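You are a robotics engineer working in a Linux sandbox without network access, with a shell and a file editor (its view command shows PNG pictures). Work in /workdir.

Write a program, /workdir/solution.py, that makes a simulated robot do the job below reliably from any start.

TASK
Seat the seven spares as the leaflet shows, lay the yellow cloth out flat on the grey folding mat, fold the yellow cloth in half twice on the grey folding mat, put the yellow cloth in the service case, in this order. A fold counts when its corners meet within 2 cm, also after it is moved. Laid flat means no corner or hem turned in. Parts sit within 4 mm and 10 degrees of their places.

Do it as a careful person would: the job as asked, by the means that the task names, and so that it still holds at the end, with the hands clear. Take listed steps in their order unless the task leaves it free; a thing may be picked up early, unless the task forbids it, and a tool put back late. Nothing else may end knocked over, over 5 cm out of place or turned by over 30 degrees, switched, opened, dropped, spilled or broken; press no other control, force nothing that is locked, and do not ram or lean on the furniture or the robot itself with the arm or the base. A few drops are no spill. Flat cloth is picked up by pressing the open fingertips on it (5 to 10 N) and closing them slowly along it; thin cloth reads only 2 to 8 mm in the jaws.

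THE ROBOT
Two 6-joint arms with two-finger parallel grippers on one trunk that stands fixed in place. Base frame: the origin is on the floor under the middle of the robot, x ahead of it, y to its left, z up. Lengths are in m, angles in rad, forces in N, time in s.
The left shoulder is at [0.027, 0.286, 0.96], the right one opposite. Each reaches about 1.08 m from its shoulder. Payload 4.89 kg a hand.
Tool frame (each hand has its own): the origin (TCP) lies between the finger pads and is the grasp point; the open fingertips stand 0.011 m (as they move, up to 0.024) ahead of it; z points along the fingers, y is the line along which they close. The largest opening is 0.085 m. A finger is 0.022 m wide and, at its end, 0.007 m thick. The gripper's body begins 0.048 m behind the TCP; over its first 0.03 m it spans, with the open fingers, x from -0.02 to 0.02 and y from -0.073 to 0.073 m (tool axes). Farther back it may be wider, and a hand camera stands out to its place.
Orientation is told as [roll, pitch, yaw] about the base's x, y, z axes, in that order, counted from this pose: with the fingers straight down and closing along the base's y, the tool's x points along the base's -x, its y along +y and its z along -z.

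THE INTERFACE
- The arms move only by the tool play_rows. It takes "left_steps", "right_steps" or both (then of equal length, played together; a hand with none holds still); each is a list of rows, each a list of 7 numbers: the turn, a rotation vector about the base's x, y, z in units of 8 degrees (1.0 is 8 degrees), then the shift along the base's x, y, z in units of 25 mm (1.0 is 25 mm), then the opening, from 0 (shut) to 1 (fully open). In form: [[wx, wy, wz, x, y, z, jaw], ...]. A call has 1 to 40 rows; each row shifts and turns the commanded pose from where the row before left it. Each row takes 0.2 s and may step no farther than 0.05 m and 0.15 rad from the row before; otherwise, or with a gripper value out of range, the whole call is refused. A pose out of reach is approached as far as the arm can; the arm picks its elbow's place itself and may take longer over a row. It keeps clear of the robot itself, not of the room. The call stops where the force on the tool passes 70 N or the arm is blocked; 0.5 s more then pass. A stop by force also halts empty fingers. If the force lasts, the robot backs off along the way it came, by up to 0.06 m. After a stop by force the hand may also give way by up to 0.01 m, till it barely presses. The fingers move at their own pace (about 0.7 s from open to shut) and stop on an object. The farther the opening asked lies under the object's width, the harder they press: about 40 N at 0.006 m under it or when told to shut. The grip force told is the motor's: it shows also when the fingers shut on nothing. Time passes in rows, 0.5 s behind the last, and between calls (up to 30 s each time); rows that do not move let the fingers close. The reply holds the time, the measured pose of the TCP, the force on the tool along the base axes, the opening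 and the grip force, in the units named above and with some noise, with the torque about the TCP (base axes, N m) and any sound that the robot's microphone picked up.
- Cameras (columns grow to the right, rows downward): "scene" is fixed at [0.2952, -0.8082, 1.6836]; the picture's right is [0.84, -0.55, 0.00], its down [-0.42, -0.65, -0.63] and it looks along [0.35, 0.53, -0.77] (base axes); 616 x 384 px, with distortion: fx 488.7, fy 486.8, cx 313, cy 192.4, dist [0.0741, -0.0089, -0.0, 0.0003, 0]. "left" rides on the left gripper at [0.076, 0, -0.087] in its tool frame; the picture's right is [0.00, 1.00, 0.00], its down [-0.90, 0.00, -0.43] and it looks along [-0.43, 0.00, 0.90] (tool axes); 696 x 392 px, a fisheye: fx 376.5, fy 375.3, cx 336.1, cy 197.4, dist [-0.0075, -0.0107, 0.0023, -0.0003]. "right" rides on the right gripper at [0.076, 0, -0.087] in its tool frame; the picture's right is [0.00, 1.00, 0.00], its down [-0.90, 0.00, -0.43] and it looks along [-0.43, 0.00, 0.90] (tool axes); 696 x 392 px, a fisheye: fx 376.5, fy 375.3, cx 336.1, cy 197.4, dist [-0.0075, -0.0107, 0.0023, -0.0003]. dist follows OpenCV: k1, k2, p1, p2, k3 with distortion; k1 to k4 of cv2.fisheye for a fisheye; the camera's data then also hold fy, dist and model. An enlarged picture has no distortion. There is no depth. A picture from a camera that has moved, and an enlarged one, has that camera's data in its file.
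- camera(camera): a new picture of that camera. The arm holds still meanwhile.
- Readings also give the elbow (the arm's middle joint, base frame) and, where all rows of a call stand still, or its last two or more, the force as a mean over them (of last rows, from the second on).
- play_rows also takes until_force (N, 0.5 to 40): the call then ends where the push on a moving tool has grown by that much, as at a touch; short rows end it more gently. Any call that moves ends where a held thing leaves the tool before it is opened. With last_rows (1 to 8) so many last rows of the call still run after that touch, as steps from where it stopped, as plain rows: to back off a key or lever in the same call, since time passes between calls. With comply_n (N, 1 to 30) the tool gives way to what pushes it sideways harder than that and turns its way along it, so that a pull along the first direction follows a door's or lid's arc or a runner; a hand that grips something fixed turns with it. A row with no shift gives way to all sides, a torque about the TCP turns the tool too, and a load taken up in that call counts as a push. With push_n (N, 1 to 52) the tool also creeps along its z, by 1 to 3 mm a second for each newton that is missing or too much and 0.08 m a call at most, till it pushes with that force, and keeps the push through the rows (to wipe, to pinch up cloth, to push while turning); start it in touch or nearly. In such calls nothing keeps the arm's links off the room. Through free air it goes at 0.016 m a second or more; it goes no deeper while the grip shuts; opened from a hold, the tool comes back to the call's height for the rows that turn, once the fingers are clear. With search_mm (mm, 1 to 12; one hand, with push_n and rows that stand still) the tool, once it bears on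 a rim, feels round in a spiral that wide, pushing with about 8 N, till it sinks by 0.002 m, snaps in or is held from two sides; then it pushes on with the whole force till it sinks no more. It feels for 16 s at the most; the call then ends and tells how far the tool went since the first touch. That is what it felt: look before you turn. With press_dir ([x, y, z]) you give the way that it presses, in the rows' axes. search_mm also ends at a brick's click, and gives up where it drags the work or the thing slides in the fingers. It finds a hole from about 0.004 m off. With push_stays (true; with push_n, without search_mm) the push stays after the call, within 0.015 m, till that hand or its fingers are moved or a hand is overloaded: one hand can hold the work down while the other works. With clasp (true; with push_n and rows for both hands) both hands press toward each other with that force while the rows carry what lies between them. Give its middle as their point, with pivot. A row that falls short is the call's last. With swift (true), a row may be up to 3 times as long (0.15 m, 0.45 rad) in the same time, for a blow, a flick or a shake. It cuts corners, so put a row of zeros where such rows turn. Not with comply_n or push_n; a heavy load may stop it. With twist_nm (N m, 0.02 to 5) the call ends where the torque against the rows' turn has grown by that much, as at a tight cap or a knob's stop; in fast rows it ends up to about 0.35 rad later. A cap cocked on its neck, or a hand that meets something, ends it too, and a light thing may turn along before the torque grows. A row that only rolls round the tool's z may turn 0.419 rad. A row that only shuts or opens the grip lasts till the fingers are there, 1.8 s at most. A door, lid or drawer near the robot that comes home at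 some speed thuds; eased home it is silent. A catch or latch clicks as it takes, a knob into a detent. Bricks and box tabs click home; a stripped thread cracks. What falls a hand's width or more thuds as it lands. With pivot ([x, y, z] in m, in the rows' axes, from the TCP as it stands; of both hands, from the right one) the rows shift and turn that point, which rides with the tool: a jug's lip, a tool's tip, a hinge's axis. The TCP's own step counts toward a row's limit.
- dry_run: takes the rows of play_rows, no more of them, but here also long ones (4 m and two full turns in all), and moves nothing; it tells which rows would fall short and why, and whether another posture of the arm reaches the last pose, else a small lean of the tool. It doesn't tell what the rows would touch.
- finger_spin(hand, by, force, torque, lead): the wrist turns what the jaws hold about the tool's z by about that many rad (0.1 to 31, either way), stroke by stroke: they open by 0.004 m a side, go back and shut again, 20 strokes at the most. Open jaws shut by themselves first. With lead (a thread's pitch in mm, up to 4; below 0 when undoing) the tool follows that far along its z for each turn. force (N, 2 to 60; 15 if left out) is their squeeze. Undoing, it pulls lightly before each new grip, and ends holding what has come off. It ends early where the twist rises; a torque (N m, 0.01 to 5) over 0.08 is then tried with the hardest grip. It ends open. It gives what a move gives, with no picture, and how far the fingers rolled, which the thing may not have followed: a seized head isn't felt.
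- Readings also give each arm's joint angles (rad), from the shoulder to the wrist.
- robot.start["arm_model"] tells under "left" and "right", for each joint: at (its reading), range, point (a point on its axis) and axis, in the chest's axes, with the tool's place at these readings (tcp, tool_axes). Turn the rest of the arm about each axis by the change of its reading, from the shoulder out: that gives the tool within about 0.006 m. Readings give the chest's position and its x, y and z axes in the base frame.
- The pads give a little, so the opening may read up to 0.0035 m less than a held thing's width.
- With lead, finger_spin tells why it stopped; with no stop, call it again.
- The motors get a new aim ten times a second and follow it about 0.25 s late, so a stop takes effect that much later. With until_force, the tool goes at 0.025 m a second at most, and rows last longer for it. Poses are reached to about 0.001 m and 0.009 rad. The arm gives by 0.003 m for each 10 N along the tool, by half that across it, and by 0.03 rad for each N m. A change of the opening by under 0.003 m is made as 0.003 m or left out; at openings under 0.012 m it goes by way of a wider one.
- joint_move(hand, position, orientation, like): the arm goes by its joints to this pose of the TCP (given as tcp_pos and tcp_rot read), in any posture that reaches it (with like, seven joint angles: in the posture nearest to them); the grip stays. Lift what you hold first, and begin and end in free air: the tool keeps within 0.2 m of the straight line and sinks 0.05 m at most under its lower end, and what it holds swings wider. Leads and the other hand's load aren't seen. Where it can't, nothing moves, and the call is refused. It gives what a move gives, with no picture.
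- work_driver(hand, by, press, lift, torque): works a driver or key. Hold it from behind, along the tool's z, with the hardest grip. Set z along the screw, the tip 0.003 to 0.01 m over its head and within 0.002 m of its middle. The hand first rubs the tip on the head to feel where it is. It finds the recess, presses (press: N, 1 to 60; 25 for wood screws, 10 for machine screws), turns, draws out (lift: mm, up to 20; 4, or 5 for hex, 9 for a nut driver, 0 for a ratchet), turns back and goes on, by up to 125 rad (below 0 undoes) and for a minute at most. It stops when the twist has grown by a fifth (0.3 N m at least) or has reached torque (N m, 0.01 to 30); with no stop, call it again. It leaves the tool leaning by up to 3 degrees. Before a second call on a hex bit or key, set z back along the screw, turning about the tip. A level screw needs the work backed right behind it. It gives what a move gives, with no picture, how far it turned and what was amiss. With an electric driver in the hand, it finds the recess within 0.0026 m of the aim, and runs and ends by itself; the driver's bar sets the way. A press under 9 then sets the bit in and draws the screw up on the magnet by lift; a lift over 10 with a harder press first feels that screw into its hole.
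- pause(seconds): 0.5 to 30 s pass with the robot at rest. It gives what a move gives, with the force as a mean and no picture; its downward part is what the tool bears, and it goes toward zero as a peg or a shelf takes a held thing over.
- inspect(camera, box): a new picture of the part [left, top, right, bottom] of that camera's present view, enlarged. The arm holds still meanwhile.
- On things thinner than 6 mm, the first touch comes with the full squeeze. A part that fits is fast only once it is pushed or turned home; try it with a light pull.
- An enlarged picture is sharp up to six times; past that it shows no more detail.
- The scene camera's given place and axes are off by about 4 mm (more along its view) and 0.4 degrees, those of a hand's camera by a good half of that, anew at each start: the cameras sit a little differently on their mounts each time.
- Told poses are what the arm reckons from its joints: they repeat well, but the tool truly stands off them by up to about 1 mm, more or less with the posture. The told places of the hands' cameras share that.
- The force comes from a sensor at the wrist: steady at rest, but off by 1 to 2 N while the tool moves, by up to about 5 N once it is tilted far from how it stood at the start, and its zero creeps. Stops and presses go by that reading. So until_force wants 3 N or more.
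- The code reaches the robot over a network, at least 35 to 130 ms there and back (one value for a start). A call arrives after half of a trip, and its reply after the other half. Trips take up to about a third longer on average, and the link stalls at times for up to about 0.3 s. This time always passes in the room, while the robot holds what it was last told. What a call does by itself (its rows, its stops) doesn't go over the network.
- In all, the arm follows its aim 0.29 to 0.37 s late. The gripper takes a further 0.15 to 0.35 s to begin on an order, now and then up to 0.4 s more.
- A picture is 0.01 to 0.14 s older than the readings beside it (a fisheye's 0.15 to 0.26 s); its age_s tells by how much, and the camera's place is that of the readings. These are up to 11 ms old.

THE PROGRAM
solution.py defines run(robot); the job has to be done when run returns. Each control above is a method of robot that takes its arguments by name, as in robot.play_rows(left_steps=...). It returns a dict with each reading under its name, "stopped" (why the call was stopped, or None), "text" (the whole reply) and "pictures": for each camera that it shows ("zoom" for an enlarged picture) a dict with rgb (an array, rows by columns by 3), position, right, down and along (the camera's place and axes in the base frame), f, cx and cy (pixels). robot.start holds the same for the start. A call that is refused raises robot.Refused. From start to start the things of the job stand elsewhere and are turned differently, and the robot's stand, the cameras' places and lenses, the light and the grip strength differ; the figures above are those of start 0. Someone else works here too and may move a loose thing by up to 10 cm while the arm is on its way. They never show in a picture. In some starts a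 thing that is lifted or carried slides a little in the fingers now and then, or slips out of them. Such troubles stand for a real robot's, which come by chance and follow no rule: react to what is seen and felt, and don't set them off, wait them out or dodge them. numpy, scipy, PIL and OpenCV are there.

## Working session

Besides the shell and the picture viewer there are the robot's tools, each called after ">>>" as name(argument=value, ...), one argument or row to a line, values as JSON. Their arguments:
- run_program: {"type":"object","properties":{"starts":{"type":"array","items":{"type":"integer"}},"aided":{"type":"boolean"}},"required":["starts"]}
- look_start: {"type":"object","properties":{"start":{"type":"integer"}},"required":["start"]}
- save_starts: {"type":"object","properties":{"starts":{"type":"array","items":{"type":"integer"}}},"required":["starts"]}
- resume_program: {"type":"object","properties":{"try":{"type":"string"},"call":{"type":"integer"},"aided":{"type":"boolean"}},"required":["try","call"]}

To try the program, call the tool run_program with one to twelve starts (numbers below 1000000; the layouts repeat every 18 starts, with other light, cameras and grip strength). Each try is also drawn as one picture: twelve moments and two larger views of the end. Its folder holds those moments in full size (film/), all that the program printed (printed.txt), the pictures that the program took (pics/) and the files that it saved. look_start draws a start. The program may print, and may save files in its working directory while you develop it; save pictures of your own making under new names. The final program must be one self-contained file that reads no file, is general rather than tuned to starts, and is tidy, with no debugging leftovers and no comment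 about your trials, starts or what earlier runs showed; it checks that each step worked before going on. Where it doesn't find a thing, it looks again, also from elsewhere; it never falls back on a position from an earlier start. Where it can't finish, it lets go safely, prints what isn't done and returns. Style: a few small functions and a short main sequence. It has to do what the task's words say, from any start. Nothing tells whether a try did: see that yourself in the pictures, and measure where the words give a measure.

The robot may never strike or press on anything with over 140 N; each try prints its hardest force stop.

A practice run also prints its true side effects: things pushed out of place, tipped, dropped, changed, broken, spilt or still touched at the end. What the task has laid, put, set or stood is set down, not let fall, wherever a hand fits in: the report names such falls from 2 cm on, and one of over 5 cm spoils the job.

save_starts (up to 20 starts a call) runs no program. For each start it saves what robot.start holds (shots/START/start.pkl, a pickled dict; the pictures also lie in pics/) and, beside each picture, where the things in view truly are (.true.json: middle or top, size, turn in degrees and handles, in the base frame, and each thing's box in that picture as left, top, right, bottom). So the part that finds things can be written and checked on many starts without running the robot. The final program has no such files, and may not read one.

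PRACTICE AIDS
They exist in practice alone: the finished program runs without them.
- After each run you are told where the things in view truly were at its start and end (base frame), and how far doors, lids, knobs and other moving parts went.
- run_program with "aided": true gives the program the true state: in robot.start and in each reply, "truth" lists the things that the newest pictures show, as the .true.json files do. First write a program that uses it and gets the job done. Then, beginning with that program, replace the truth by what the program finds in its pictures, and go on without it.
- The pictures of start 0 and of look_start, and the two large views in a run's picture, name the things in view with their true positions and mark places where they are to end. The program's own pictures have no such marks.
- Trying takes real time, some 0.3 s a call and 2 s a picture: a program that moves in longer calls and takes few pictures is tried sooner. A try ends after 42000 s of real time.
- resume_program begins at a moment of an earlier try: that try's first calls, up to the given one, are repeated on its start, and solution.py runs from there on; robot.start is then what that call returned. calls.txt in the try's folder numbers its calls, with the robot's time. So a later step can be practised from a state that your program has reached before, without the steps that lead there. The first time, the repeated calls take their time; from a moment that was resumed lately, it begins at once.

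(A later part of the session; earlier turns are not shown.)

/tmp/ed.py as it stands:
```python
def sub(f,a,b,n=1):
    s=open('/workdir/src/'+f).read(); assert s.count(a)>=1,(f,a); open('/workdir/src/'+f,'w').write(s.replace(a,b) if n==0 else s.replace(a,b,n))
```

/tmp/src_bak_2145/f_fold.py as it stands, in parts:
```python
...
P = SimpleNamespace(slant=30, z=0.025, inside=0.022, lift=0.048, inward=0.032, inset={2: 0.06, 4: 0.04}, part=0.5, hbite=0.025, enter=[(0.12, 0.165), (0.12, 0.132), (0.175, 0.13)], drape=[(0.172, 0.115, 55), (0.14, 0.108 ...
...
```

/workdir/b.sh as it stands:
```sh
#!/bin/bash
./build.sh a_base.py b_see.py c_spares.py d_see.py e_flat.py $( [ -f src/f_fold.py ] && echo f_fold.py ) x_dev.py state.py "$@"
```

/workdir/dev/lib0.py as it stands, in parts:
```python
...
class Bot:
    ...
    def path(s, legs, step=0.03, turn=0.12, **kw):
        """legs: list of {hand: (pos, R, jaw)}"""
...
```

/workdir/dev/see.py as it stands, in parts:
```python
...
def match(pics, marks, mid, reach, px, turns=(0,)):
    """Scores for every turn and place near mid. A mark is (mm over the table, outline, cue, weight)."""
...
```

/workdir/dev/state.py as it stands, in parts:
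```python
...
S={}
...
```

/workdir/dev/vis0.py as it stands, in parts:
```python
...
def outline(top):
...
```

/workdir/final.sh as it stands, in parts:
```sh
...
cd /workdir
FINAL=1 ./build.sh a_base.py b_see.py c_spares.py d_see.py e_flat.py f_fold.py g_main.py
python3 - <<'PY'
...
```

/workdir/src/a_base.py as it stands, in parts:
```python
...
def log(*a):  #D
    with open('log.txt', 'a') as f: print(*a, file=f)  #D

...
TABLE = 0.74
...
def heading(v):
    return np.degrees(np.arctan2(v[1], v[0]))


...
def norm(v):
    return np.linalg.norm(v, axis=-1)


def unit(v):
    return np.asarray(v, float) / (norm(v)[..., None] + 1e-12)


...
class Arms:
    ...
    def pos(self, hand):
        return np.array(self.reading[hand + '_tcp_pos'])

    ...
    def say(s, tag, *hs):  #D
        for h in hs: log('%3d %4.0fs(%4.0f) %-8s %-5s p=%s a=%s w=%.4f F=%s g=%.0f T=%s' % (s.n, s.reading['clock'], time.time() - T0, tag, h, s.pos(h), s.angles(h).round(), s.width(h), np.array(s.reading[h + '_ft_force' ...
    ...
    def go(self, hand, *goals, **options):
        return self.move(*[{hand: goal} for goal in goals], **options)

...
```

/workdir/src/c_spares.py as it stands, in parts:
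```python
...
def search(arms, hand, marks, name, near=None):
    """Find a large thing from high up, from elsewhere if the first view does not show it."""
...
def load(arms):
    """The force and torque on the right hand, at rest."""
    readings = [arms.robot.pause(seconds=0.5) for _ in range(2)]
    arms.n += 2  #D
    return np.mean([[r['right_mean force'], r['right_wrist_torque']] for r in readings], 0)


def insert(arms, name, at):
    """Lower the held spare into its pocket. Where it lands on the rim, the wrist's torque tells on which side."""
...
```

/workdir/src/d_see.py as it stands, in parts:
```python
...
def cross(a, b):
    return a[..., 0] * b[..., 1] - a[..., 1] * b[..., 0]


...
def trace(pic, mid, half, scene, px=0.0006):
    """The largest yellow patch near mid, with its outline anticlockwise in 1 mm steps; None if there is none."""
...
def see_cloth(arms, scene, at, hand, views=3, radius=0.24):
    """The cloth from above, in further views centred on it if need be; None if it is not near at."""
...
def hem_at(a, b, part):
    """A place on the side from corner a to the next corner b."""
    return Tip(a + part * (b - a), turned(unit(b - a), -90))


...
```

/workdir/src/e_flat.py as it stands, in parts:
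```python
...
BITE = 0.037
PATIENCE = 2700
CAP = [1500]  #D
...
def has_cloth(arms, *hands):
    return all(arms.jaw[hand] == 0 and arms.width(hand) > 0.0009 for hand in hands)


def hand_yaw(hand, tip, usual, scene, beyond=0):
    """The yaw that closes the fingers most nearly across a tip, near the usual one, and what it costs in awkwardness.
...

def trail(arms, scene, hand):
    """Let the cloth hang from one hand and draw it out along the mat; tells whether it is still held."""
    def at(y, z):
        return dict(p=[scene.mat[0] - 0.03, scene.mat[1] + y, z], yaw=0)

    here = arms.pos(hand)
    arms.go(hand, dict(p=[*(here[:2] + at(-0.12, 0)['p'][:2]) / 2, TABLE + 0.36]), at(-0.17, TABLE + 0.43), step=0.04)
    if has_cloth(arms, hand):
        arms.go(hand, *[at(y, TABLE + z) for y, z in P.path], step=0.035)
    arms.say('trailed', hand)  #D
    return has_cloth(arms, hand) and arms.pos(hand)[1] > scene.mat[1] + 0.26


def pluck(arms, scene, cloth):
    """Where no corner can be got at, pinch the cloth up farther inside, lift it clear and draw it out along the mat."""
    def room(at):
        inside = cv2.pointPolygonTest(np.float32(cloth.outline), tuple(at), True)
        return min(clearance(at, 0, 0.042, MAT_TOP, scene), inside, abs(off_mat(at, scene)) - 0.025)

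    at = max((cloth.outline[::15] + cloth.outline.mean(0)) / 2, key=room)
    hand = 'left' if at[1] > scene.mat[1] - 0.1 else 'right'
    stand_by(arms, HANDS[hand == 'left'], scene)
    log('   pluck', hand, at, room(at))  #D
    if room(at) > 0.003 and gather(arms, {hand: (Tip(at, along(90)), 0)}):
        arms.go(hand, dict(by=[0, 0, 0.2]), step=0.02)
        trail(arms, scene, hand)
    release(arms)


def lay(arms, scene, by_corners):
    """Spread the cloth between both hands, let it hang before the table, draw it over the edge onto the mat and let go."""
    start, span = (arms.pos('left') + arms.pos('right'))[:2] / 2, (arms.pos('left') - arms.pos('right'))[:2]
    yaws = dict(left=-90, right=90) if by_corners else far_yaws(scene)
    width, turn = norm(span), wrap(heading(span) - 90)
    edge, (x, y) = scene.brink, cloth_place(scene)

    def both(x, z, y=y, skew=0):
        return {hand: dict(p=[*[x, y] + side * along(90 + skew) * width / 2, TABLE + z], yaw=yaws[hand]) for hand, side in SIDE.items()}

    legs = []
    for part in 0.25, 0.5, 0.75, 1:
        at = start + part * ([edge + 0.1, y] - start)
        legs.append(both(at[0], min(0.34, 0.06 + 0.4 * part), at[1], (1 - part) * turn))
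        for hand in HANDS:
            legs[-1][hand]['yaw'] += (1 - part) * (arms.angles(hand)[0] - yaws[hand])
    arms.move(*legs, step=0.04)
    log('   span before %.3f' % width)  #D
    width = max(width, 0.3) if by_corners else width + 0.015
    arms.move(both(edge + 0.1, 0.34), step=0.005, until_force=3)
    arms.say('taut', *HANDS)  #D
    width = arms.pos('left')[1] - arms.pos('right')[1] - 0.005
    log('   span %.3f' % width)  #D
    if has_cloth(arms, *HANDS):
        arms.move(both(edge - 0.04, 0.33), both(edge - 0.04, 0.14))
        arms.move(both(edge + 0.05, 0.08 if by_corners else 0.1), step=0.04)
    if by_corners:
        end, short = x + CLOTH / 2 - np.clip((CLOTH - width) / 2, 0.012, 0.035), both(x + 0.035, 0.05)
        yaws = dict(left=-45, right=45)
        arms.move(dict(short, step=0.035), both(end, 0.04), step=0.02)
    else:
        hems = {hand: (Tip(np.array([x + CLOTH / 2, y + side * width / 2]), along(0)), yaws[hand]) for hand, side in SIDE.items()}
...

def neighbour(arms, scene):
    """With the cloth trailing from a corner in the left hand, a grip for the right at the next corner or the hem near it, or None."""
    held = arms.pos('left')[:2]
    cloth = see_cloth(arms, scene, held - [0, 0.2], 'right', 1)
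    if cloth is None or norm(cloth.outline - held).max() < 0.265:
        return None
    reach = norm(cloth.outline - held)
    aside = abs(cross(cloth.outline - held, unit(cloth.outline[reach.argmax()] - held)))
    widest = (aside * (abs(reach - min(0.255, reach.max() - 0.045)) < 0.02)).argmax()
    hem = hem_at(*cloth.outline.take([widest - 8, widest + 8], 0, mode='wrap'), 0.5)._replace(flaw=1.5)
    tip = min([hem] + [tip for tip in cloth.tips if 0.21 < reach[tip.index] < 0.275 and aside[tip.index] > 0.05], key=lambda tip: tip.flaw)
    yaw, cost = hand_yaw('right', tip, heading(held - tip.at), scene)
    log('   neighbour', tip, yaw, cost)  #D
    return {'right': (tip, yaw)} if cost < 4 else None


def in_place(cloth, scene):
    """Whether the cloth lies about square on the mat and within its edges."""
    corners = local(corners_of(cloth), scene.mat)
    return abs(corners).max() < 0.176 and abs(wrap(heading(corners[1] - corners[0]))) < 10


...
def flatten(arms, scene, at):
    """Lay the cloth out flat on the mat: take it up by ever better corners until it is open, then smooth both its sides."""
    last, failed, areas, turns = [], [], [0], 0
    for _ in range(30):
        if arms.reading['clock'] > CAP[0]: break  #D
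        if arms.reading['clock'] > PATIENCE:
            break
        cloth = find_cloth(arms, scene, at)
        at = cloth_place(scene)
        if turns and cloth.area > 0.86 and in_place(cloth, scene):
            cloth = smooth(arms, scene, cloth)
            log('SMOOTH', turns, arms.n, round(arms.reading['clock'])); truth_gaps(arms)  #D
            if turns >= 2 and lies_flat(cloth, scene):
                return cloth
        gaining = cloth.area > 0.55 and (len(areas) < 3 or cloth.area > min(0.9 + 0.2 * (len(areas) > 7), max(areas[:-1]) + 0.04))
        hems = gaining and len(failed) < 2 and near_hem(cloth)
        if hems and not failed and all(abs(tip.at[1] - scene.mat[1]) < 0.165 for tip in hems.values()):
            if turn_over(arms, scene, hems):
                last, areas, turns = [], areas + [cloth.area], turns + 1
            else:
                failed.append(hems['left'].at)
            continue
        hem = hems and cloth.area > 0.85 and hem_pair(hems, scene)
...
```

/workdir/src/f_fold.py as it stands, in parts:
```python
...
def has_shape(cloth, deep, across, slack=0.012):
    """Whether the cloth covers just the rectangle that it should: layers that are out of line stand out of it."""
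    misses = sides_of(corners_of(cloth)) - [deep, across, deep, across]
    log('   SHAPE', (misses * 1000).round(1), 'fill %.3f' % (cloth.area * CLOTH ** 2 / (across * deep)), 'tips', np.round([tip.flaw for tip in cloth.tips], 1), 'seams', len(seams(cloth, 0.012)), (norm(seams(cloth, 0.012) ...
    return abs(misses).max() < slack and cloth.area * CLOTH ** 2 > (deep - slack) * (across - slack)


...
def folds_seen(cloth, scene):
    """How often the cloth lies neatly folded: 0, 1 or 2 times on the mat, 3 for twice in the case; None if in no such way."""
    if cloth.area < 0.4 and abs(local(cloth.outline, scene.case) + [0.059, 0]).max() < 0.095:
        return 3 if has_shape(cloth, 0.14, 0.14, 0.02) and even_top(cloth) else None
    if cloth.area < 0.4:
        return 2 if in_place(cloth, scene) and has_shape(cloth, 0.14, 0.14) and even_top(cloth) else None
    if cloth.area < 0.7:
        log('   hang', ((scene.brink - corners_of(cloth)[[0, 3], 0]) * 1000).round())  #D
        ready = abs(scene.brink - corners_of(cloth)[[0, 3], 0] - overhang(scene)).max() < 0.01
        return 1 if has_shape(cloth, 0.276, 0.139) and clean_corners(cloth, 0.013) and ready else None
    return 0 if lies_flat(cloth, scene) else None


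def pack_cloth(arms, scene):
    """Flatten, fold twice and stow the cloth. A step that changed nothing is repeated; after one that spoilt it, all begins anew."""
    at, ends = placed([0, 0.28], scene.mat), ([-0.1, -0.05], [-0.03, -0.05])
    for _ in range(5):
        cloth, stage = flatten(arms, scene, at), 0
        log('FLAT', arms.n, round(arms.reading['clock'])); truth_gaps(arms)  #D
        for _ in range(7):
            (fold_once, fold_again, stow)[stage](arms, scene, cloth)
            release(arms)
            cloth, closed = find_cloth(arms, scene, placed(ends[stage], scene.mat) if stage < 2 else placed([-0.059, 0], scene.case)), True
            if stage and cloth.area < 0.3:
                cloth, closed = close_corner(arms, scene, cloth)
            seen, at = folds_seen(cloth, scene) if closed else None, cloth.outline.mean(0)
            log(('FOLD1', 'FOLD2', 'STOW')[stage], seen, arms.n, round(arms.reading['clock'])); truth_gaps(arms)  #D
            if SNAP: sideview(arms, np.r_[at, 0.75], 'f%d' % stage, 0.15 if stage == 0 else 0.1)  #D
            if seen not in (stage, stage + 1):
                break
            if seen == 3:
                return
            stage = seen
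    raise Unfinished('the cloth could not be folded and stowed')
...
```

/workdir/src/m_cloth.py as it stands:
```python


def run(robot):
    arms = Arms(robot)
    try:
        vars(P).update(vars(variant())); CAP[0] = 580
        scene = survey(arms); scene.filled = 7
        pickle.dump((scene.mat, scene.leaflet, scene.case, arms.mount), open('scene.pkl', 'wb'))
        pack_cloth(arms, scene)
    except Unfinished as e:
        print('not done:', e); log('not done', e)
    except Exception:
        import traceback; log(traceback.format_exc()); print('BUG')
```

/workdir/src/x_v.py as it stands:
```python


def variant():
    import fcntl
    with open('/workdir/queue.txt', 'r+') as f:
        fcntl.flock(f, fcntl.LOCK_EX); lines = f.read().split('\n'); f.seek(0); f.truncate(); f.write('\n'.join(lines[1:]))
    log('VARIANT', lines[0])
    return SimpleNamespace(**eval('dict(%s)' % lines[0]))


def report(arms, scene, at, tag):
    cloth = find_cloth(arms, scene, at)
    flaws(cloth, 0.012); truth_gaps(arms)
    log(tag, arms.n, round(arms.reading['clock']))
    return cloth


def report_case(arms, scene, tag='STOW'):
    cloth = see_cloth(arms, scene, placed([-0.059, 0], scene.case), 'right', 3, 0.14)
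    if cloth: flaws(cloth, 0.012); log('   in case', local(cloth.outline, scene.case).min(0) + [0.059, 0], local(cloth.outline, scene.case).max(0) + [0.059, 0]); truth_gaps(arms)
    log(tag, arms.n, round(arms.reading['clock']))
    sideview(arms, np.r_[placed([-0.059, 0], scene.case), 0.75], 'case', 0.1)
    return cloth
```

View /tmp/a.png

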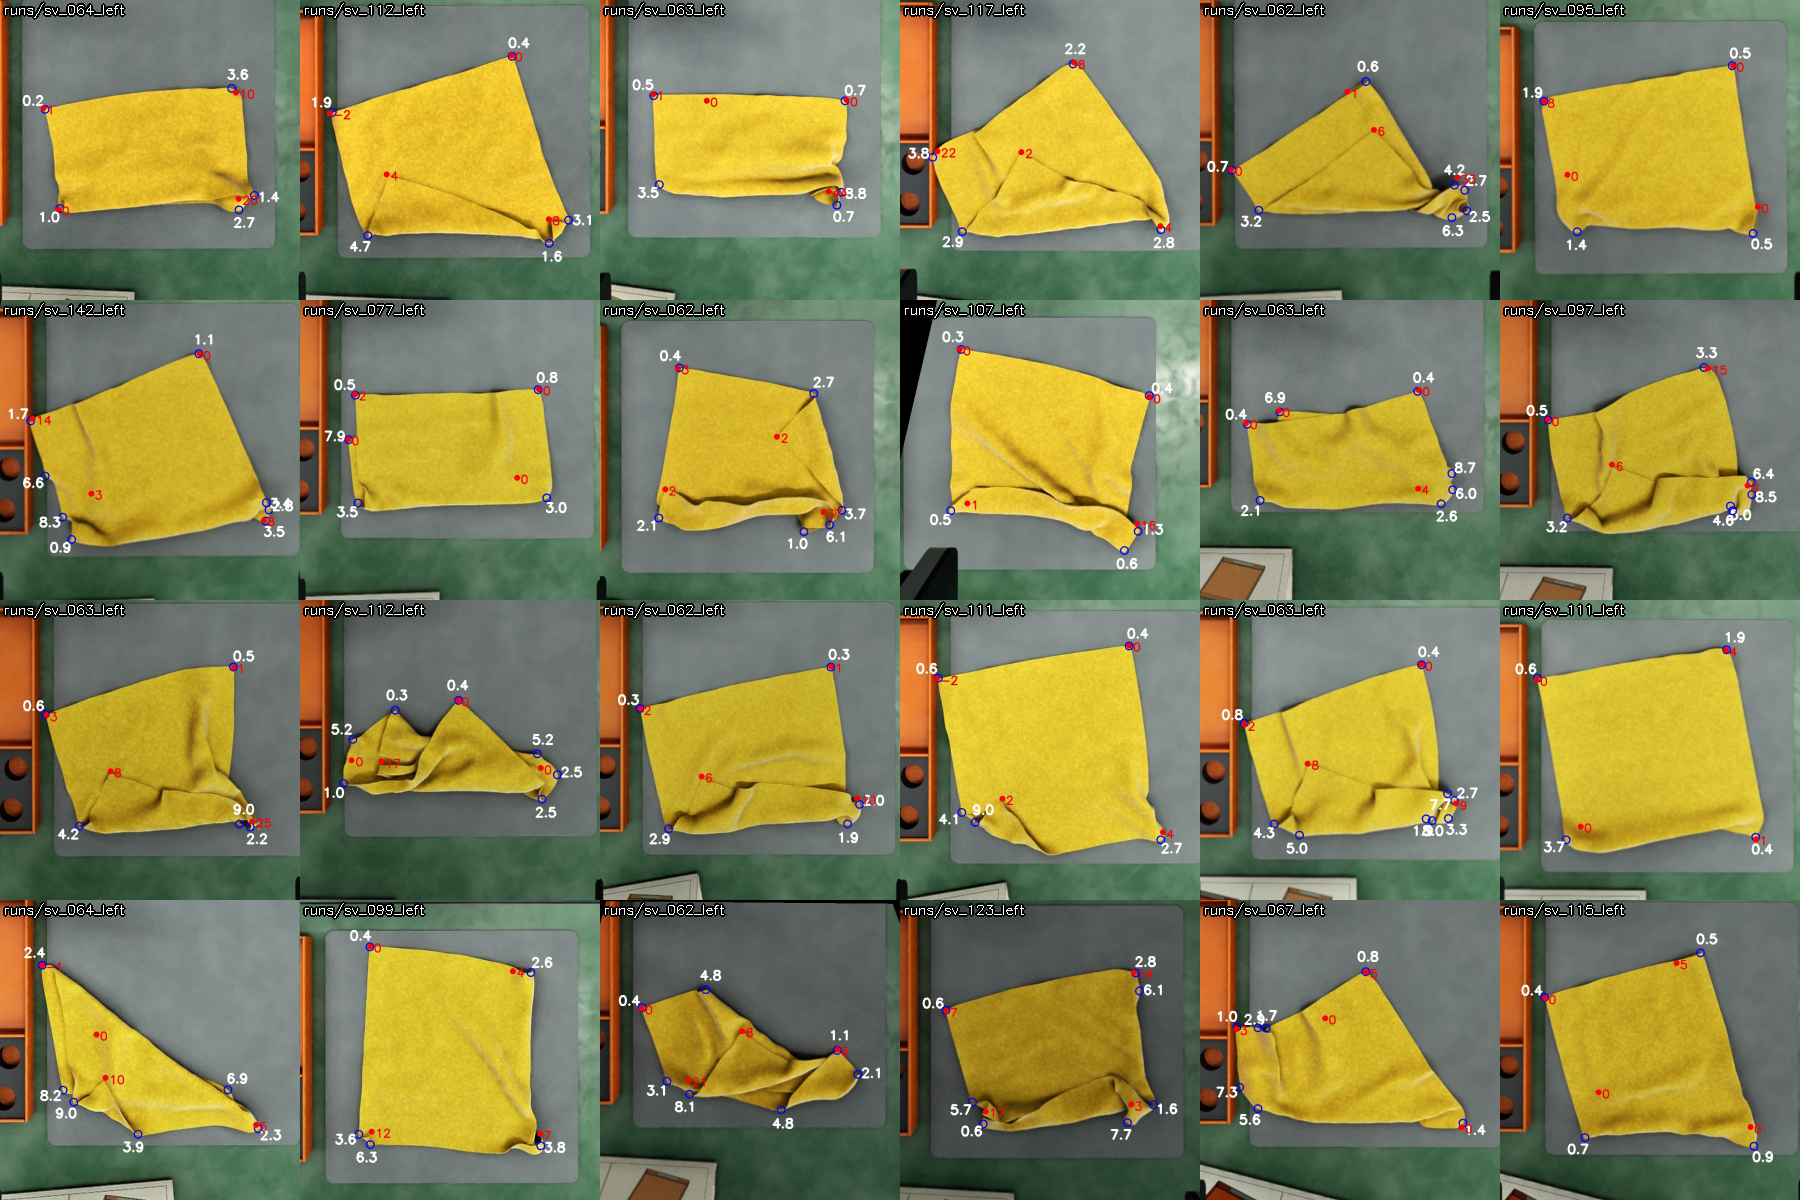

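```bash
cd /workdir; python3 - <<'EOF'
import glob,re,pickle,numpy as np
for f in sorted(glob.glob('runs/155_*/log.txt')):
    L=open(f).read().split('\n'); want=False; mat=pickle.load(open(f[:-7]+'scene.pkl','rb'))[0]
    for l in L:
        if l.startswith('   span 0'): sp=float(l.split()[1]); want=True
        if l.startswith('   neighbour'): fl=re.search(r'flaw=(np.float64\()?([\d.]+)',l)[2][:3]
        m=re.match(r'   cloth (\d+) (\w+) area (\S+) \S+ (.*)',l)
        if m and want:
            C=np.array(eval(m[4])); print(f[5:-8],m[1],'flaw',fl,'span',sp,'area',m[3],'y',(C[:,1].min()-mat[1]).round(3),(C[:,1].max()-mat[1]).round(3)); want=False
print()
rows=[]
for f in sorted(glob.glob('runs/1[345]*/log.txt')):
    L=open(f).read().split('\n'); area=None; pend=None; laid=False
    for l in L:
        m=re.match(r'   cloth (\d+) (\w+) area (\S+)',l)
        if m:
            if pend is not None and laid: rows.append((area,pend,float(m[3]),f[5:-8],m[1]))
            area=float(m[3]); pend=None; laid=False
        if l.startswith('   pair'): pend=float(l.split()[1])
        if l.startswith('   corner'): pend=None
        if ' slid ' in l and area<0.85: pend=-1
        if ' laid ' in l: laid=True
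for r in sorted(rows,key=lambda r:r[1]):
    if r[0]<0.86: print('%.2f c%.1f>%.2f'%r[:3],end=' | ')
EOF
```

```text
155_start0 64 flaw 0.4 span 0.219 area 0.57 y -0.147 0.127
155_start0 112 flaw 1.5 span 0.265 area 0.81 y -0.187 0.12
155_start1 63 flaw 0.6 span 0.211 area 0.49 y -0.142 0.129
155_start1 117 flaw 1.5 span 0.26 area 0.68 y -0.197 0.116
155_start13 62 flaw 1.5 span 0.262 area 0.45 y -0.182 0.135
155_start13 95 flaw 1.5 span 0.221 area 0.76 y -0.164 0.136
155_start13 142 flaw 0.6 span 0.259 area 0.79 y -0.197 0.127
155_start14 77 flaw 0.5 span 0.233 area 0.57 y -0.167 0.101
155_start16 62 flaw 0.9 span 0.209 area 0.61 y -0.115 0.107
155_start16 107 flaw 0.4 span 0.207 area 0.75 y -0.097 0.169
155_start17 63 flaw 1.5 span 0.227 area 0.48 y -0.155 0.087
155_start17 97 flaw 1.5 span 0.248 area 0.62 y -0.181 0.099
155_start2 63 flaw 1.5 span 0.231 area 0.67 y -0.188 0.101
155_start2 112 flaw 1.5 span 0.208 area 0.33 y -0.167 0.098
155_start4 62 flaw 1.5 span 0.24 area 0.72 y -0.18 0.124
155_start4 111 flaw 1.5 span 0.228 area 0.93 y -0.196 0.121
155_start5 63 flaw 1.5 span 0.234 area 0.66 y -0.187 0.11
155_start5 111 flaw 0.6 span 0.237 area 0.93 y -0.183 0.125
155_start7 64 flaw 0.8 span 0.224 area 0.42 y -0.183 0.117
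155_start7 99 flaw 0.3 span 0.218 area 0.85 y -0.113 0.125
155_start8 62 flaw 1.3 span 0.245 area 0.37 y -0.165 0.11
155_start8 123 flaw 1.5 span 0.229 area 0.66 y -0.155 0.108
155_start9 67 flaw 1.5 span 0.253 area 0.58 y -0.195 0.12
155_start9 115 flaw 1.5 span 0.232 area 0.73 y -0.177 0.111

0.83 c-1.0>1.01 | 0.63 c-1.0>0.76 | 0.76 c-1.0>0.99 | 0.72 c-1.0>1.00 | 0.75 c-1.0>1.00 | 0.75 c-1.0>0.99 | 0.71 c-1.0>1.01 | 0.79 c-1.0>1.00 | 0.64 c-1.0>0.98 | 0.75 c-1.0>0.97 | 0.82 c-1.0>1.01 | 0.73 c-1.0>0.98 | 0.68 c-1.0>0.96 | 0.73 c-1.0>0.99 | 0.64 c-1.0>1.00 | 0.80 c-1.0>1.00 | 0.62 c-1.0>0.98 | 0.60 c-1.0>1.01 | 0.70 c-1.0>1.02 | 0.73 c-1.0>1.00 | 0.84 c-1.0>1.01 | 0.56 c-1.0>1.00 | 0.77 c-1.0>1.00 | 0.67 c1.5>1.00 | 0.83 c1.6>1.00 | 0.77 c2.1>0.98 | 0.76 c2.5>1.00 | 0.78 c3.3>0.64 | 0.79 c3.4>0.77 | 0.78 c3.8>0.88 | 0.61 c4.2>0.96 | 0.84 c4.2>0.89 | 0.66 c4.3>0.85 | 0.74 c4.3>1.00 | 0.78 c4.4>0.84 | 0.75 c4.4>0.89 | 0.85 c4.5>0.89 | 0.66 c5.0>0.88 | 0.65 c5.0>0.87 | 0.72 c5.0>1.00 | 0.60 c5.2>0.61 | 0.64 c5.3>0.93 | 0.57 c5.3>0.98 | 0.68 c5.4>0.98 | 0.57 c5.4>0.82 | 0.81 c5.4>0.78 | 0.64 c5.6>0.62 | 0.56 c5.7>0.94 | 0.77 c5.9>0.77 | 0.62 c5.9>0.63 | 0.70 c6.0>0.69 | 0.64 c6.0>0.99 | 0.57 c6.2>0.64 | 0.85 c6.5>0.87 | 0.59 c6.7>0.58 | 0.64 c6.9>0.76 | 0.59 c7.1>0.92 | 0.67 c8.1>0.62 | 0.74 c8.5>0.90 | 0.62 c8.7>0.68 | 0.58 c8.7>0.94 | 0.66 c8.8>0.72 | 0.71 c8.8>0.67 | 0.69 c9.0>0.47 | 0.65 c9.0>0.97 | 0.72 c9.8>0.85 | 0.58 c10.1>0.56 | 0.57 c11.2>0.56 | 0.62 c11.8>0.85 | 0.61 c12.0>0.34 | 0.60 c12.6>0.45 | 0.61 c13.0>0.58 | 
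```

```bash
cd /workdir; for f in runs/14[3-9]_*/log.txt runs/15[0-2]_*/log.txt; do grep -h "^SMOOTH\|^FLAT\|^FOLD\|^STOW" $f | awk '{printf "%s%s ", ($1=="SMOOTH"?"s":$1"="), ($1=="FLAT"?"":$2)}'; echo " ${f:5:14}"; done | grep -v "^ " ; cat dev/hist.py; ls runs/153_start233/pics | wc -l
```

```text
STOW=27  143_start103/l
s2 s2 s2  144_start125/l
s1 s2 FLAT= FOLD1=1 FOLD2=2 STOW=3  144_start145/l
s1 s2 FLAT= FOLD1=1 FOLD2=2 STOW=3  144_start147/l
s1 s2 s3 FLAT= FOLD1=1 FOLD2=2 STOW=3  144_start148/l
s1 s2 s3 FLAT= FOLD1=1 FOLD2=2 STOW=3  144_start149/l
s1 s2 FLAT= FOLD1=1 FOLD2=2 STOW=3  144_start151/l
s1 s2 FLAT= FOLD1=1 FOLD2=2 STOW=3  144_start152/l
s1 s2 s3 FLAT= FOLD1=1 FOLD2=2 STOW=3  144_start157/l
s1 s2 s3 FLAT= FOLD1=1 FOLD2=None  144_start158/l
s1 s2 FLAT= FOLD1=1 FOLD2=2 STOW=3  144_start160/l
s2 s2 s2 FLAT= FOLD1=None  144_start161/l
s1 s2 FLAT= FOLD1=1 FOLD2=2 STOW=3  147_start162/l
s1 s2 FLAT= FOLD1=1 FOLD2=2 STOW=3  147_start163/l
s1 s2 FLAT= FOLD1=1 FOLD2=2 STOW=3  147_start164/l
s1 s2 FLAT= FOLD1=1 FOLD2=2 STOW=3  147_start165/l
s1 s2 FLAT= FOLD1=1 FOLD2=2 STOW=3  147_start168/l
s1 s1 s2 FLAT= FOLD1=1 FOLD2=2 STOW=3  147_start170/l
s1 s2 s3 FLAT= FOLD1=1 FOLD2=2 STOW=3  147_start172/l
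s1 s2 s3 s4 FLAT= FOLD1=1 FOLD2=2 STOW=3  147_start173/l
s1 s2 FLAT= FOLD1=1 FOLD2=2 STOW=3  147_start174/l
s1 s2 FLAT= FOLD1=1 FOLD2=2 STOW=3  147_start175/l
s1 s2 s1 s2 FLAT= FOLD1=1 FOLD2=2 STOW=3  147_start176/l
s2 s2 s2 s2 FLAT= FOLD1=1 FOLD2=1 FOLD2=None  147_start179/l
s1 s2 FLAT= FOLD1=1 FOLD2=2 STOW=3  151_start107/l
s1 s2 FLAT= FOLD1=1 FOLD2=None s1  151_start125/l
s1 s2 s3 FLAT= FOLD1=1 FOLD2=1 FOLD2=None  151_start143/l
s1  151_start161/l
s1 s2 s3 FLAT= FOLD1=1 FOLD2=None  151_start17/lo
s1 s2 FLAT= FOLD1=1 FOLD2=None  151_start179/l
s1 s2  151_start197/l
s1 s2 FLAT= FOLD1=1 FOLD2=2 STOW=3  151_start215/l
s1 s2 s3 s4  151_start35/lo
s1 s2 FLAT= FOLD1=None  151_start53/lo
s1 s2 FLAT= FOLD1=1 FOLD2=2 STOW=3  151_start71/lo
s1 s2 s3 FLAT= FOLD1=1 FOLD2=None  151_start89/lo
s1  152_start143/l
s1 s2 FLAT= FOLD1=1 FOLD2=2 STOW=3  152_start161/l
s2 s3  152_start17/lo
s2 s3 s4 FLAT= FOLD1=1 FOLD2=2 STOW=3  152_start179/l
s1 s2 FLAT= FOLD1=1 FOLD2=2 STOW=3  152_start20/lo
s1 s3  152_start26/lo
s1 s2 FLAT= FOLD1=1 FOLD2=2 STOW=3  152_start32/lo
s1 s2 FLAT= FOLD1=1 FOLD2=2 STOW=3  152_start53/lo
s1 s2  152_start71/lo
s1 s2  152_start89/lo
"""top views of the cloth in a final-build run: hist.py RUNDIR [first last cols w]"""
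import sys, glob, json, cv2, numpy as np
sys.path.insert(0,'dev'); from sheet import sheet
from multiprocessing import Pool
exec(open('bak/solution_v2.py').read())
M={0:(0.688,-0.007),15:(0.688,-0.007),1:(0.788,0.143),2:(0.638,0.143),3:(0.788,0.093),16:(0.788,0.093),4:(0.738,-0.007),6:(0.738,-0.007),5:(0.688,0.093),7:(0.738,0.043),12:(0.738,0.043),8:(0.788,-0.007),9:(0.688,0.043),10:(0.688,0.043),11:(0.688,0.043),13:(0.738,0.193),14:(0.688,0.193),17:(0.488,0.143)}
r=sys.argv[1]; mat=np.array([*M[int(r.split('start')[1])%18],0])
scene=SimpleNamespace(mat=mat,brink=mat[0]-0.218,case=mat+[-0.018,-0.293,0],leaflet=mat+[0.3,-0.3,0],filled=7,loose=[])
def load(n):
    p={k:np.array(v) if isinstance(v,list) else v for k,v in json.load(open(r+'/pics/%03d_zoom.json'%n)).items()}
    p['rgb']=cv2.imread(r+'/pics/%03d_zoom.png'%n)[...,::-1]; return p
def job(n):
    pos=json.load(open(r+'/pics/%03d_zoom.json'%n))['position']
    if abs(pos[2]-1.2275)>0.016 or pos[1]<mat[1]-0.34: return None
    p=load(n)
    im=np.nan_to_num(sample(p,grid(mat-[0.03,0,0],0.22,0.001),CLOTH_TOP)).astype(np.uint8)[::-1,::-1,::-1].copy()
    g=np.nan_to_num(sample(p,grid(mat,0.17,0.005),MAT_TOP)).reshape(-1,3); g=g[(g[:,2]>0.75*g[:,0])&(g[:,2]>20)]
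    if len(g)>50: g=np.median(g,0); p['rgb']=p['rgb']*np.float32(g[1]/g*[0.93,1,0.985])
    c=trace(p,np.array(pos[:2])+[0.155,0],0.28,scene); t=''
    if c:
        t='%.2f'%c.area
        if c.area>0.86: t+=' '+'w'*int(abs(sides_of(corners_of(c)) - CLOTH - 0.003).max() >= 0.011)+'p'*(not in_place(c,scene))+'c'*(not clean_corners(c))+'f'*bool(flaws(c,0.018))
        else: t+=' %s'%folds_seen(c,scene) if folds_seen(c,scene) else ''
    cv2.putText(im,'%d %s'%(n,t),(5,35),0,1.3,(255,255,255),3); return im
if __name__=='__main__':
    a,b,cols,w=(list(map(int,sys.argv[2:]))+[0,99999,10,195][len(sys.argv[2:]):])
    with Pool(8) as pool: ims=[i for i in pool.map(job,[n for n in sorted(int(f.split('/')[-1].split('_')[0]) for f in glob.glob(r+'/pics/*_zoom.json')) if a<=n<=b]) if i is not None]
    print(len(ims)); sheet(ims,cols,w)
404
```

```bash
cd /workdir; python3 - <<'EOF'
import glob,re
# uncurl outcomes: successive 'heights' lines
for f in sorted(glob.glob('runs/14[3-9]_*/log.txt')+glob.glob('runs/15[0-2]_*/log.txt')):
    prev=None
    for l in open(f):
        if l.startswith('   heights'):
            h=eval(l[10:])
            if prev and h:
                for a,b in zip(prev,h):
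                    if a[0]>=11: print('%d(%d)>%d'%(a[0],a[1],b[1]),end='  ')
            prev=h
        if ' laid ' in l or l.startswith('SMOOTH'): prev=None
EOF
```

```text
11(13)>12  11(14)>1  13(17)>0  20(28)>0  22(30)>9  11(14)>0  11(12)>4  11(15)>0  16(22)>18  15(16)>14  11(15)>1  11(14)>12  13(16)>0  11(13)>14  
```

```bash
cd /workdir; cat > /tmp/e2.py <<'EOF'
exec(open('/tmp/ed.py').read())
s=open('/workdir/src/e_flat.py').read()
a=s.index('def trail('); b=s.index('def pluck(')
s=s[:a]+'''def trail(arms, scene, hand):
    """Let the cloth hang from one hand and draw it out along the mat; tells whether it is still held.
    The hand comes down in an arc, so that the cloth is dragged as it lands and its lowest corner stays out."""
    def at(y, z):
        return dict(p=[scene.mat[0] - 0.035, scene.mat[1] + min(y, end), TABLE + z], yaw=0)

    here, end = arms.pos(hand), 0.34 if hand == 'left' else 0.15
    arms.go(hand, dict(p=[*(here[:2] + at(-0.12, 0)['p'][:2]) / 2, TABLE + 0.36]), at(-0.17, 0.43), step=0.04)
    if has_cloth(arms, hand):
        arms.go(hand, at(-0.14, 0.39), at(-0.05, 0.33), at(0.1, 0.27), at(0.22, 0.18), at(0.3, 0.08), at(0.34, 0.035), step=0.035)
    arms.say('trailed', hand)  #D
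    return has_cloth(arms, hand) and arms.pos(hand)[1] > scene.mat[1] + end - 0.02


'''+s[b:]
a=s.index('def neighbour('); b=s.index('def in_place(')
s=s[:a]+'''def neighbour(arms, scene):
    """With the cloth trailing from a corner in the left hand, a grip for the right at the next corner or the hem near it, or None."""
    held = arms.pos('left')[:2]
    cloth = see_cloth(arms, scene, held - [0, 0.2], 'right', 1)
    if cloth is None or norm(cloth.outline - held).max() < 0.265:
        return None
    reach = norm(cloth.outline - held)
    aside = cross(cloth.outline - held, unit(cloth.outline[reach.argmax()] - held))
    tips = [tip for tip in cloth.tips if 0.21 < reach[tip.index] < 0.275]
    for side in 1, -1:
        k = (side * aside * (abs(reach - min(0.255, reach.max() - 0.045)) < 0.02)).argmax()
        tips.append(hem_at(*cloth.outline.take([k - 8, k + 8], 0, mode='wrap'), 0.5)._replace(flaw=3.5 - 20 * side * aside[k], index=k))
    fits = [(tip, *hand_yaw('right', tip, heading(held - tip.at), scene)) for tip in tips if abs(aside[tip.index]) > 0.05]
    tip, yaw, cost = min(fits, key=lambda fit: max(fit[0].flaw, 1.5 * (fit[0].index not in [t.index for t in cloth.tips])) + fit[2], default=(0, 0, 9))
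    log('   neighbour', tip, yaw, cost)  #D
    return {'right': (tip, yaw)} if cost < 4 else None


'''+s[b:]
open('/workdir/src/e_flat.py','w').write(s)
sub('e_flat.py','''        tips.append(hem_at(*cloth.outline.take([k - 8, k + 8], 0, mode='wrap'), 0.5)._replace(flaw=3.5 - 20 * side * aside[k], index=k))
''','''        hem = hem_at(*cloth.outline.take([k - 8, k + 8], 0, mode='wrap'), 0.5)
        tips.append(hem._replace(flaw=np.interp(side * aside[k], [0.05, 0.1, 0.2], [3, 1.6, 1.2]), index=k))
''')
sub('e_flat.py','''key=lambda fit: max(fit[0].flaw, 1.5 * (fit[0].index not in [t.index for t in cloth.tips])) + fit[2], default=(0, 0, 9))''','''key=lambda fit: fit[0].flaw + max(0, fit[2] - 1), default=(None, 0, 9))''')
sub('e_flat.py','''    """Spread the cloth between both hands, let it hang before the table, draw it over the edge onto the mat and let go."""
''','''    """Spread the cloth between both hands, let it hang before the table, draw it over the edge onto the mat and let go.
    Held more than a hem's length apart it hangs askew toward the case, so it is then laid farther to the left."""
''')
sub('e_flat.py','''    def both(x, z, y=y, skew=0):
        return {hand: dict(p=[*[x, y] + side''','''    def both(x, z, aside=0, skew=0):
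        return {hand: dict(p=[*[x, y + aside] + side''')
sub('e_flat.py','''0.06 + 0.4 * part), at[1], (1 - part) * turn))''','''0.06 + 0.4 * part), at[1] - y, (1 - part) * turn))''')
sub('e_flat.py','''    log('   span %.3f' % width)  #D
''','''    y += by_corners * np.interp(width, [0.21, 0.235, 0.26], [0, 0.03, 0.04])
    log('   span %.3f' % width)  #D
''')
sub('e_flat.py','''    for _ in range(30):
        if arms.reading['clock'] > CAP[0]: break  #D
        if arms.reading['clock'] > PATIENCE:
            break
''','''    while arms.reading['clock'] < PATIENCE:
        if arms.reading['clock'] > CAP[0]: break  #D
''')
sub('e_flat.py','PATIENCE = 2700','PATIENCE = 4500')
sub('e_flat.py','cloth.area > 0.55 and','cloth.area > 0.47 + 0.08 * (len(areas) < 2) and')
sub('e_flat.py','(len(areas) > 7)','(len(areas) > 6)')
sub('f_fold.py','''    for _ in range(5):
        cloth, stage''','''    while arms.reading['clock'] < PATIENCE:
        cloth, stage''')
sub('f_fold.py','has_shape(cloth, 0.14, 0.14, 0.02) and even_top','has_shape(cloth, 0.14, 0.14, 0.028) and cloth.area > 0.22 and even_top')
EOF
python3 /tmp/e2.py; grep -n "gaining\|areas" src/e_flat.py
```

```text
491:    last, failed, areas, turns = [], [], [0], 0
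501:        gaining = cloth.area > 0.47 + 0.08 * (len(areas) < 2) and (len(areas) < 3 or cloth.area > min(0.9 + 0.2 * (len(areas) > 6), max(areas[:-1]) + 0.04))
502:        hems = gaining and len(failed) < 2 and near_hem(cloth)
505:                last, areas, turns = [], areas + [cloth.area], turns + 1
510:        grips = hem or gaining and best_pair(cloth, scene, failed) or best_corner(cloth, scene, last, failed)
513:            last, failed, areas, turns = [], [], [0], 0
524:            last, failed, areas, turns = [], [], areas + [cloth.area], 2 if hem else 0
526:            last, failed, areas, turns = [arms.pos(hand)[:2] for hand in grips if trail(arms, scene, hand)], [], [0], 0
```

```bash
cd /workdir; python3 - <<'EOF'
exec(open('/tmp/ed.py').read())
sub('e_flat.py','cloth.area > 0.47 + 0.08 * (len(areas) < 2) and','cloth.area > 0.47 and')
sub('m_cloth.py',"CAP[0] = 580\n","""CAP[0] = 640
        if P.redo:
            global even_top
            real, count = even_top, []
            def even_top(cloth):
                count.append(1); ok = real(cloth); log('REAL even_top', ok)
                return len(count) > 1 and ok
""")
EOF
./final.sh; python3 - <<'EOF'
import pickle,sys
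sys.path.insert(0,'/workdir'); import solution as S, numpy as np
from types import SimpleNamespace
R=pickle.load(open('/tmp/R.pkl','rb'))
import re
for r in R:
    d='runs/'+r[0]+'/'
    try: pic,tr,mid=pickle.load(open(d+'sv_%03d_right.pkl'%int(r[1]),'rb'))
    except Exception: continue
    mat,leaflet,case,_=pickle.load(open(d+'scene.pkl','rb')); scene=SimpleNamespace(mat=mat,leaflet=leaflet,case=case,brink=mat[0]-0.218,loose=[],filled=7)
    L=open(d+'log.txt').read(); p=np.array(re.findall(r' trailed +left +p=\[(.*?)\]',L[:L.index('   cloth %s '%r[1])])[-1].split(),float)
    pic['rgb']=pic['rgb'].astype(np.float32); cl=S.trace(pic,p[:2]-[0,0.2],0.28,scene)
    S.see_cloth=lambda *a:cl
    g=S.neighbour(SimpleNamespace(pos=lambda h:p),scene); C=np.array(tr['own_corners'])[:,:2]
    print(r[0],r[1],r[5],r[6],g and (round(S.norm(C-g['right'][0].at).min()*1000),round(g['right'][0].flaw,1),round(g['right'][1]),(g['right'][0].at-mat[:2]).round(2)))
EOF
./b.sh x_v.py m_cloth.py; for i in 1 2 3 4 5 6; do echo redo=1; echo redo=0; done > queue.txt
```

```text
1637 solution.py
undefined set()
unused {'_', 'run', '__init__'}
1632 lines; longest 154
155_start0 42 0.0 (3, 20) (20, np.float64(0.4), 112, array([-0.13,  0.1 ]))
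155_start0 90 0.0 (1, 93) (93, np.float64(1.5), 81, array([0.07, 0.1 ]))
155_start1 42 1.6 (3, 12) (12, np.float64(0.6), 58, array([0.  , 0.13]))
155_start1 75 6.0 (1, 4) (127, np.float64(2.9), 83, array([-0.12,  0.12]))
155_start1 96 0.0 (1, 117) (117, np.float64(1.9), 78, array([-0.15,  0.12]))
155_start13 41 1.5 (3, 63) (63, np.float64(3.0), 87, array([-0.04,  0.11]))
155_start13 74 3.3 (1, 67) (67, np.float64(1.4), 58, array([0.04, 0.11]))
155_start13 121 0.0 (3, 79) (79, np.float64(0.6), 113, array([-0.09,  0.08]))
155_start14 56 0.0 (3, 96) (96, np.float64(0.5), 123, array([-0.11,  0.15]))
155_start14 104 6.5 (1, 100) (95, np.float64(1.6), 82, array([-0.13,  0.17]))
155_start14 124 6.5 (3, 94) (104, np.float64(1.6), 90, array([-0.13,  0.17]))
155_start16 41 0.0 (3, 39) (39, np.float64(1.0), 48, array([-0.02,  0.12]))
155_start16 89 0.0 (1, 1) (1, np.float64(0.4), 111, array([-0.15,  0.15]))
155_start17 41 0.0 (3, 52) (52, np.float64(2.1), 64, array([-0.  ,  0.16]))
155_start17 76 0.0 (1, 105) (105, np.float64(1.6), 91, array([-0.13,  0.17]))
155_start2 41 0.0 (3, 79) (79, np.float64(1.5), 91, array([-0.13,  0.12]))
155_start2 90 0.0 (3, 12) (12, np.float64(2.4), 128, array([-0.06,  0.12]))
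155_start4 41 0.0 (3, 76) (76, np.float64(1.5), 87, array([-0.1 ,  0.17]))
155_start4 89 0.5 (1, 38) (38, np.float64(1.5), 105, array([-0.14,  0.18]))
155_start5 41 0.0 (3, 96) (96, np.float64(1.6), 97, array([-0.12,  0.11]))
155_start5 89 0.0 (3, 37) (37, np.float64(0.7), 67, array([0.06, 0.1 ]))
155_start7 42 0.0 (3, 22) (22, np.float64(0.8), 113, array([-0.11,  0.12]))
155_start7 77 0.0 (1, 2) (2, np.float64(0.4), 128, array([-0.12,  0.13]))
155_start8 41 0.0 (3, 36) (36, np.float64(1.4), 73, array([0.02, 0.13]))
155_start8 102 0.0 (3, 95) (95, np.float64(1.6), 99, array([-0.13,  0.14]))
155_start9 45 0.0 (3, 5) (5, np.float64(2.7), 76, array([0.03, 0.17]))
155_start9 94 0.0 (3, 76) (76, np.float64(1.5), 92, array([-0.14,  0.18]))
1822 solution.py
```

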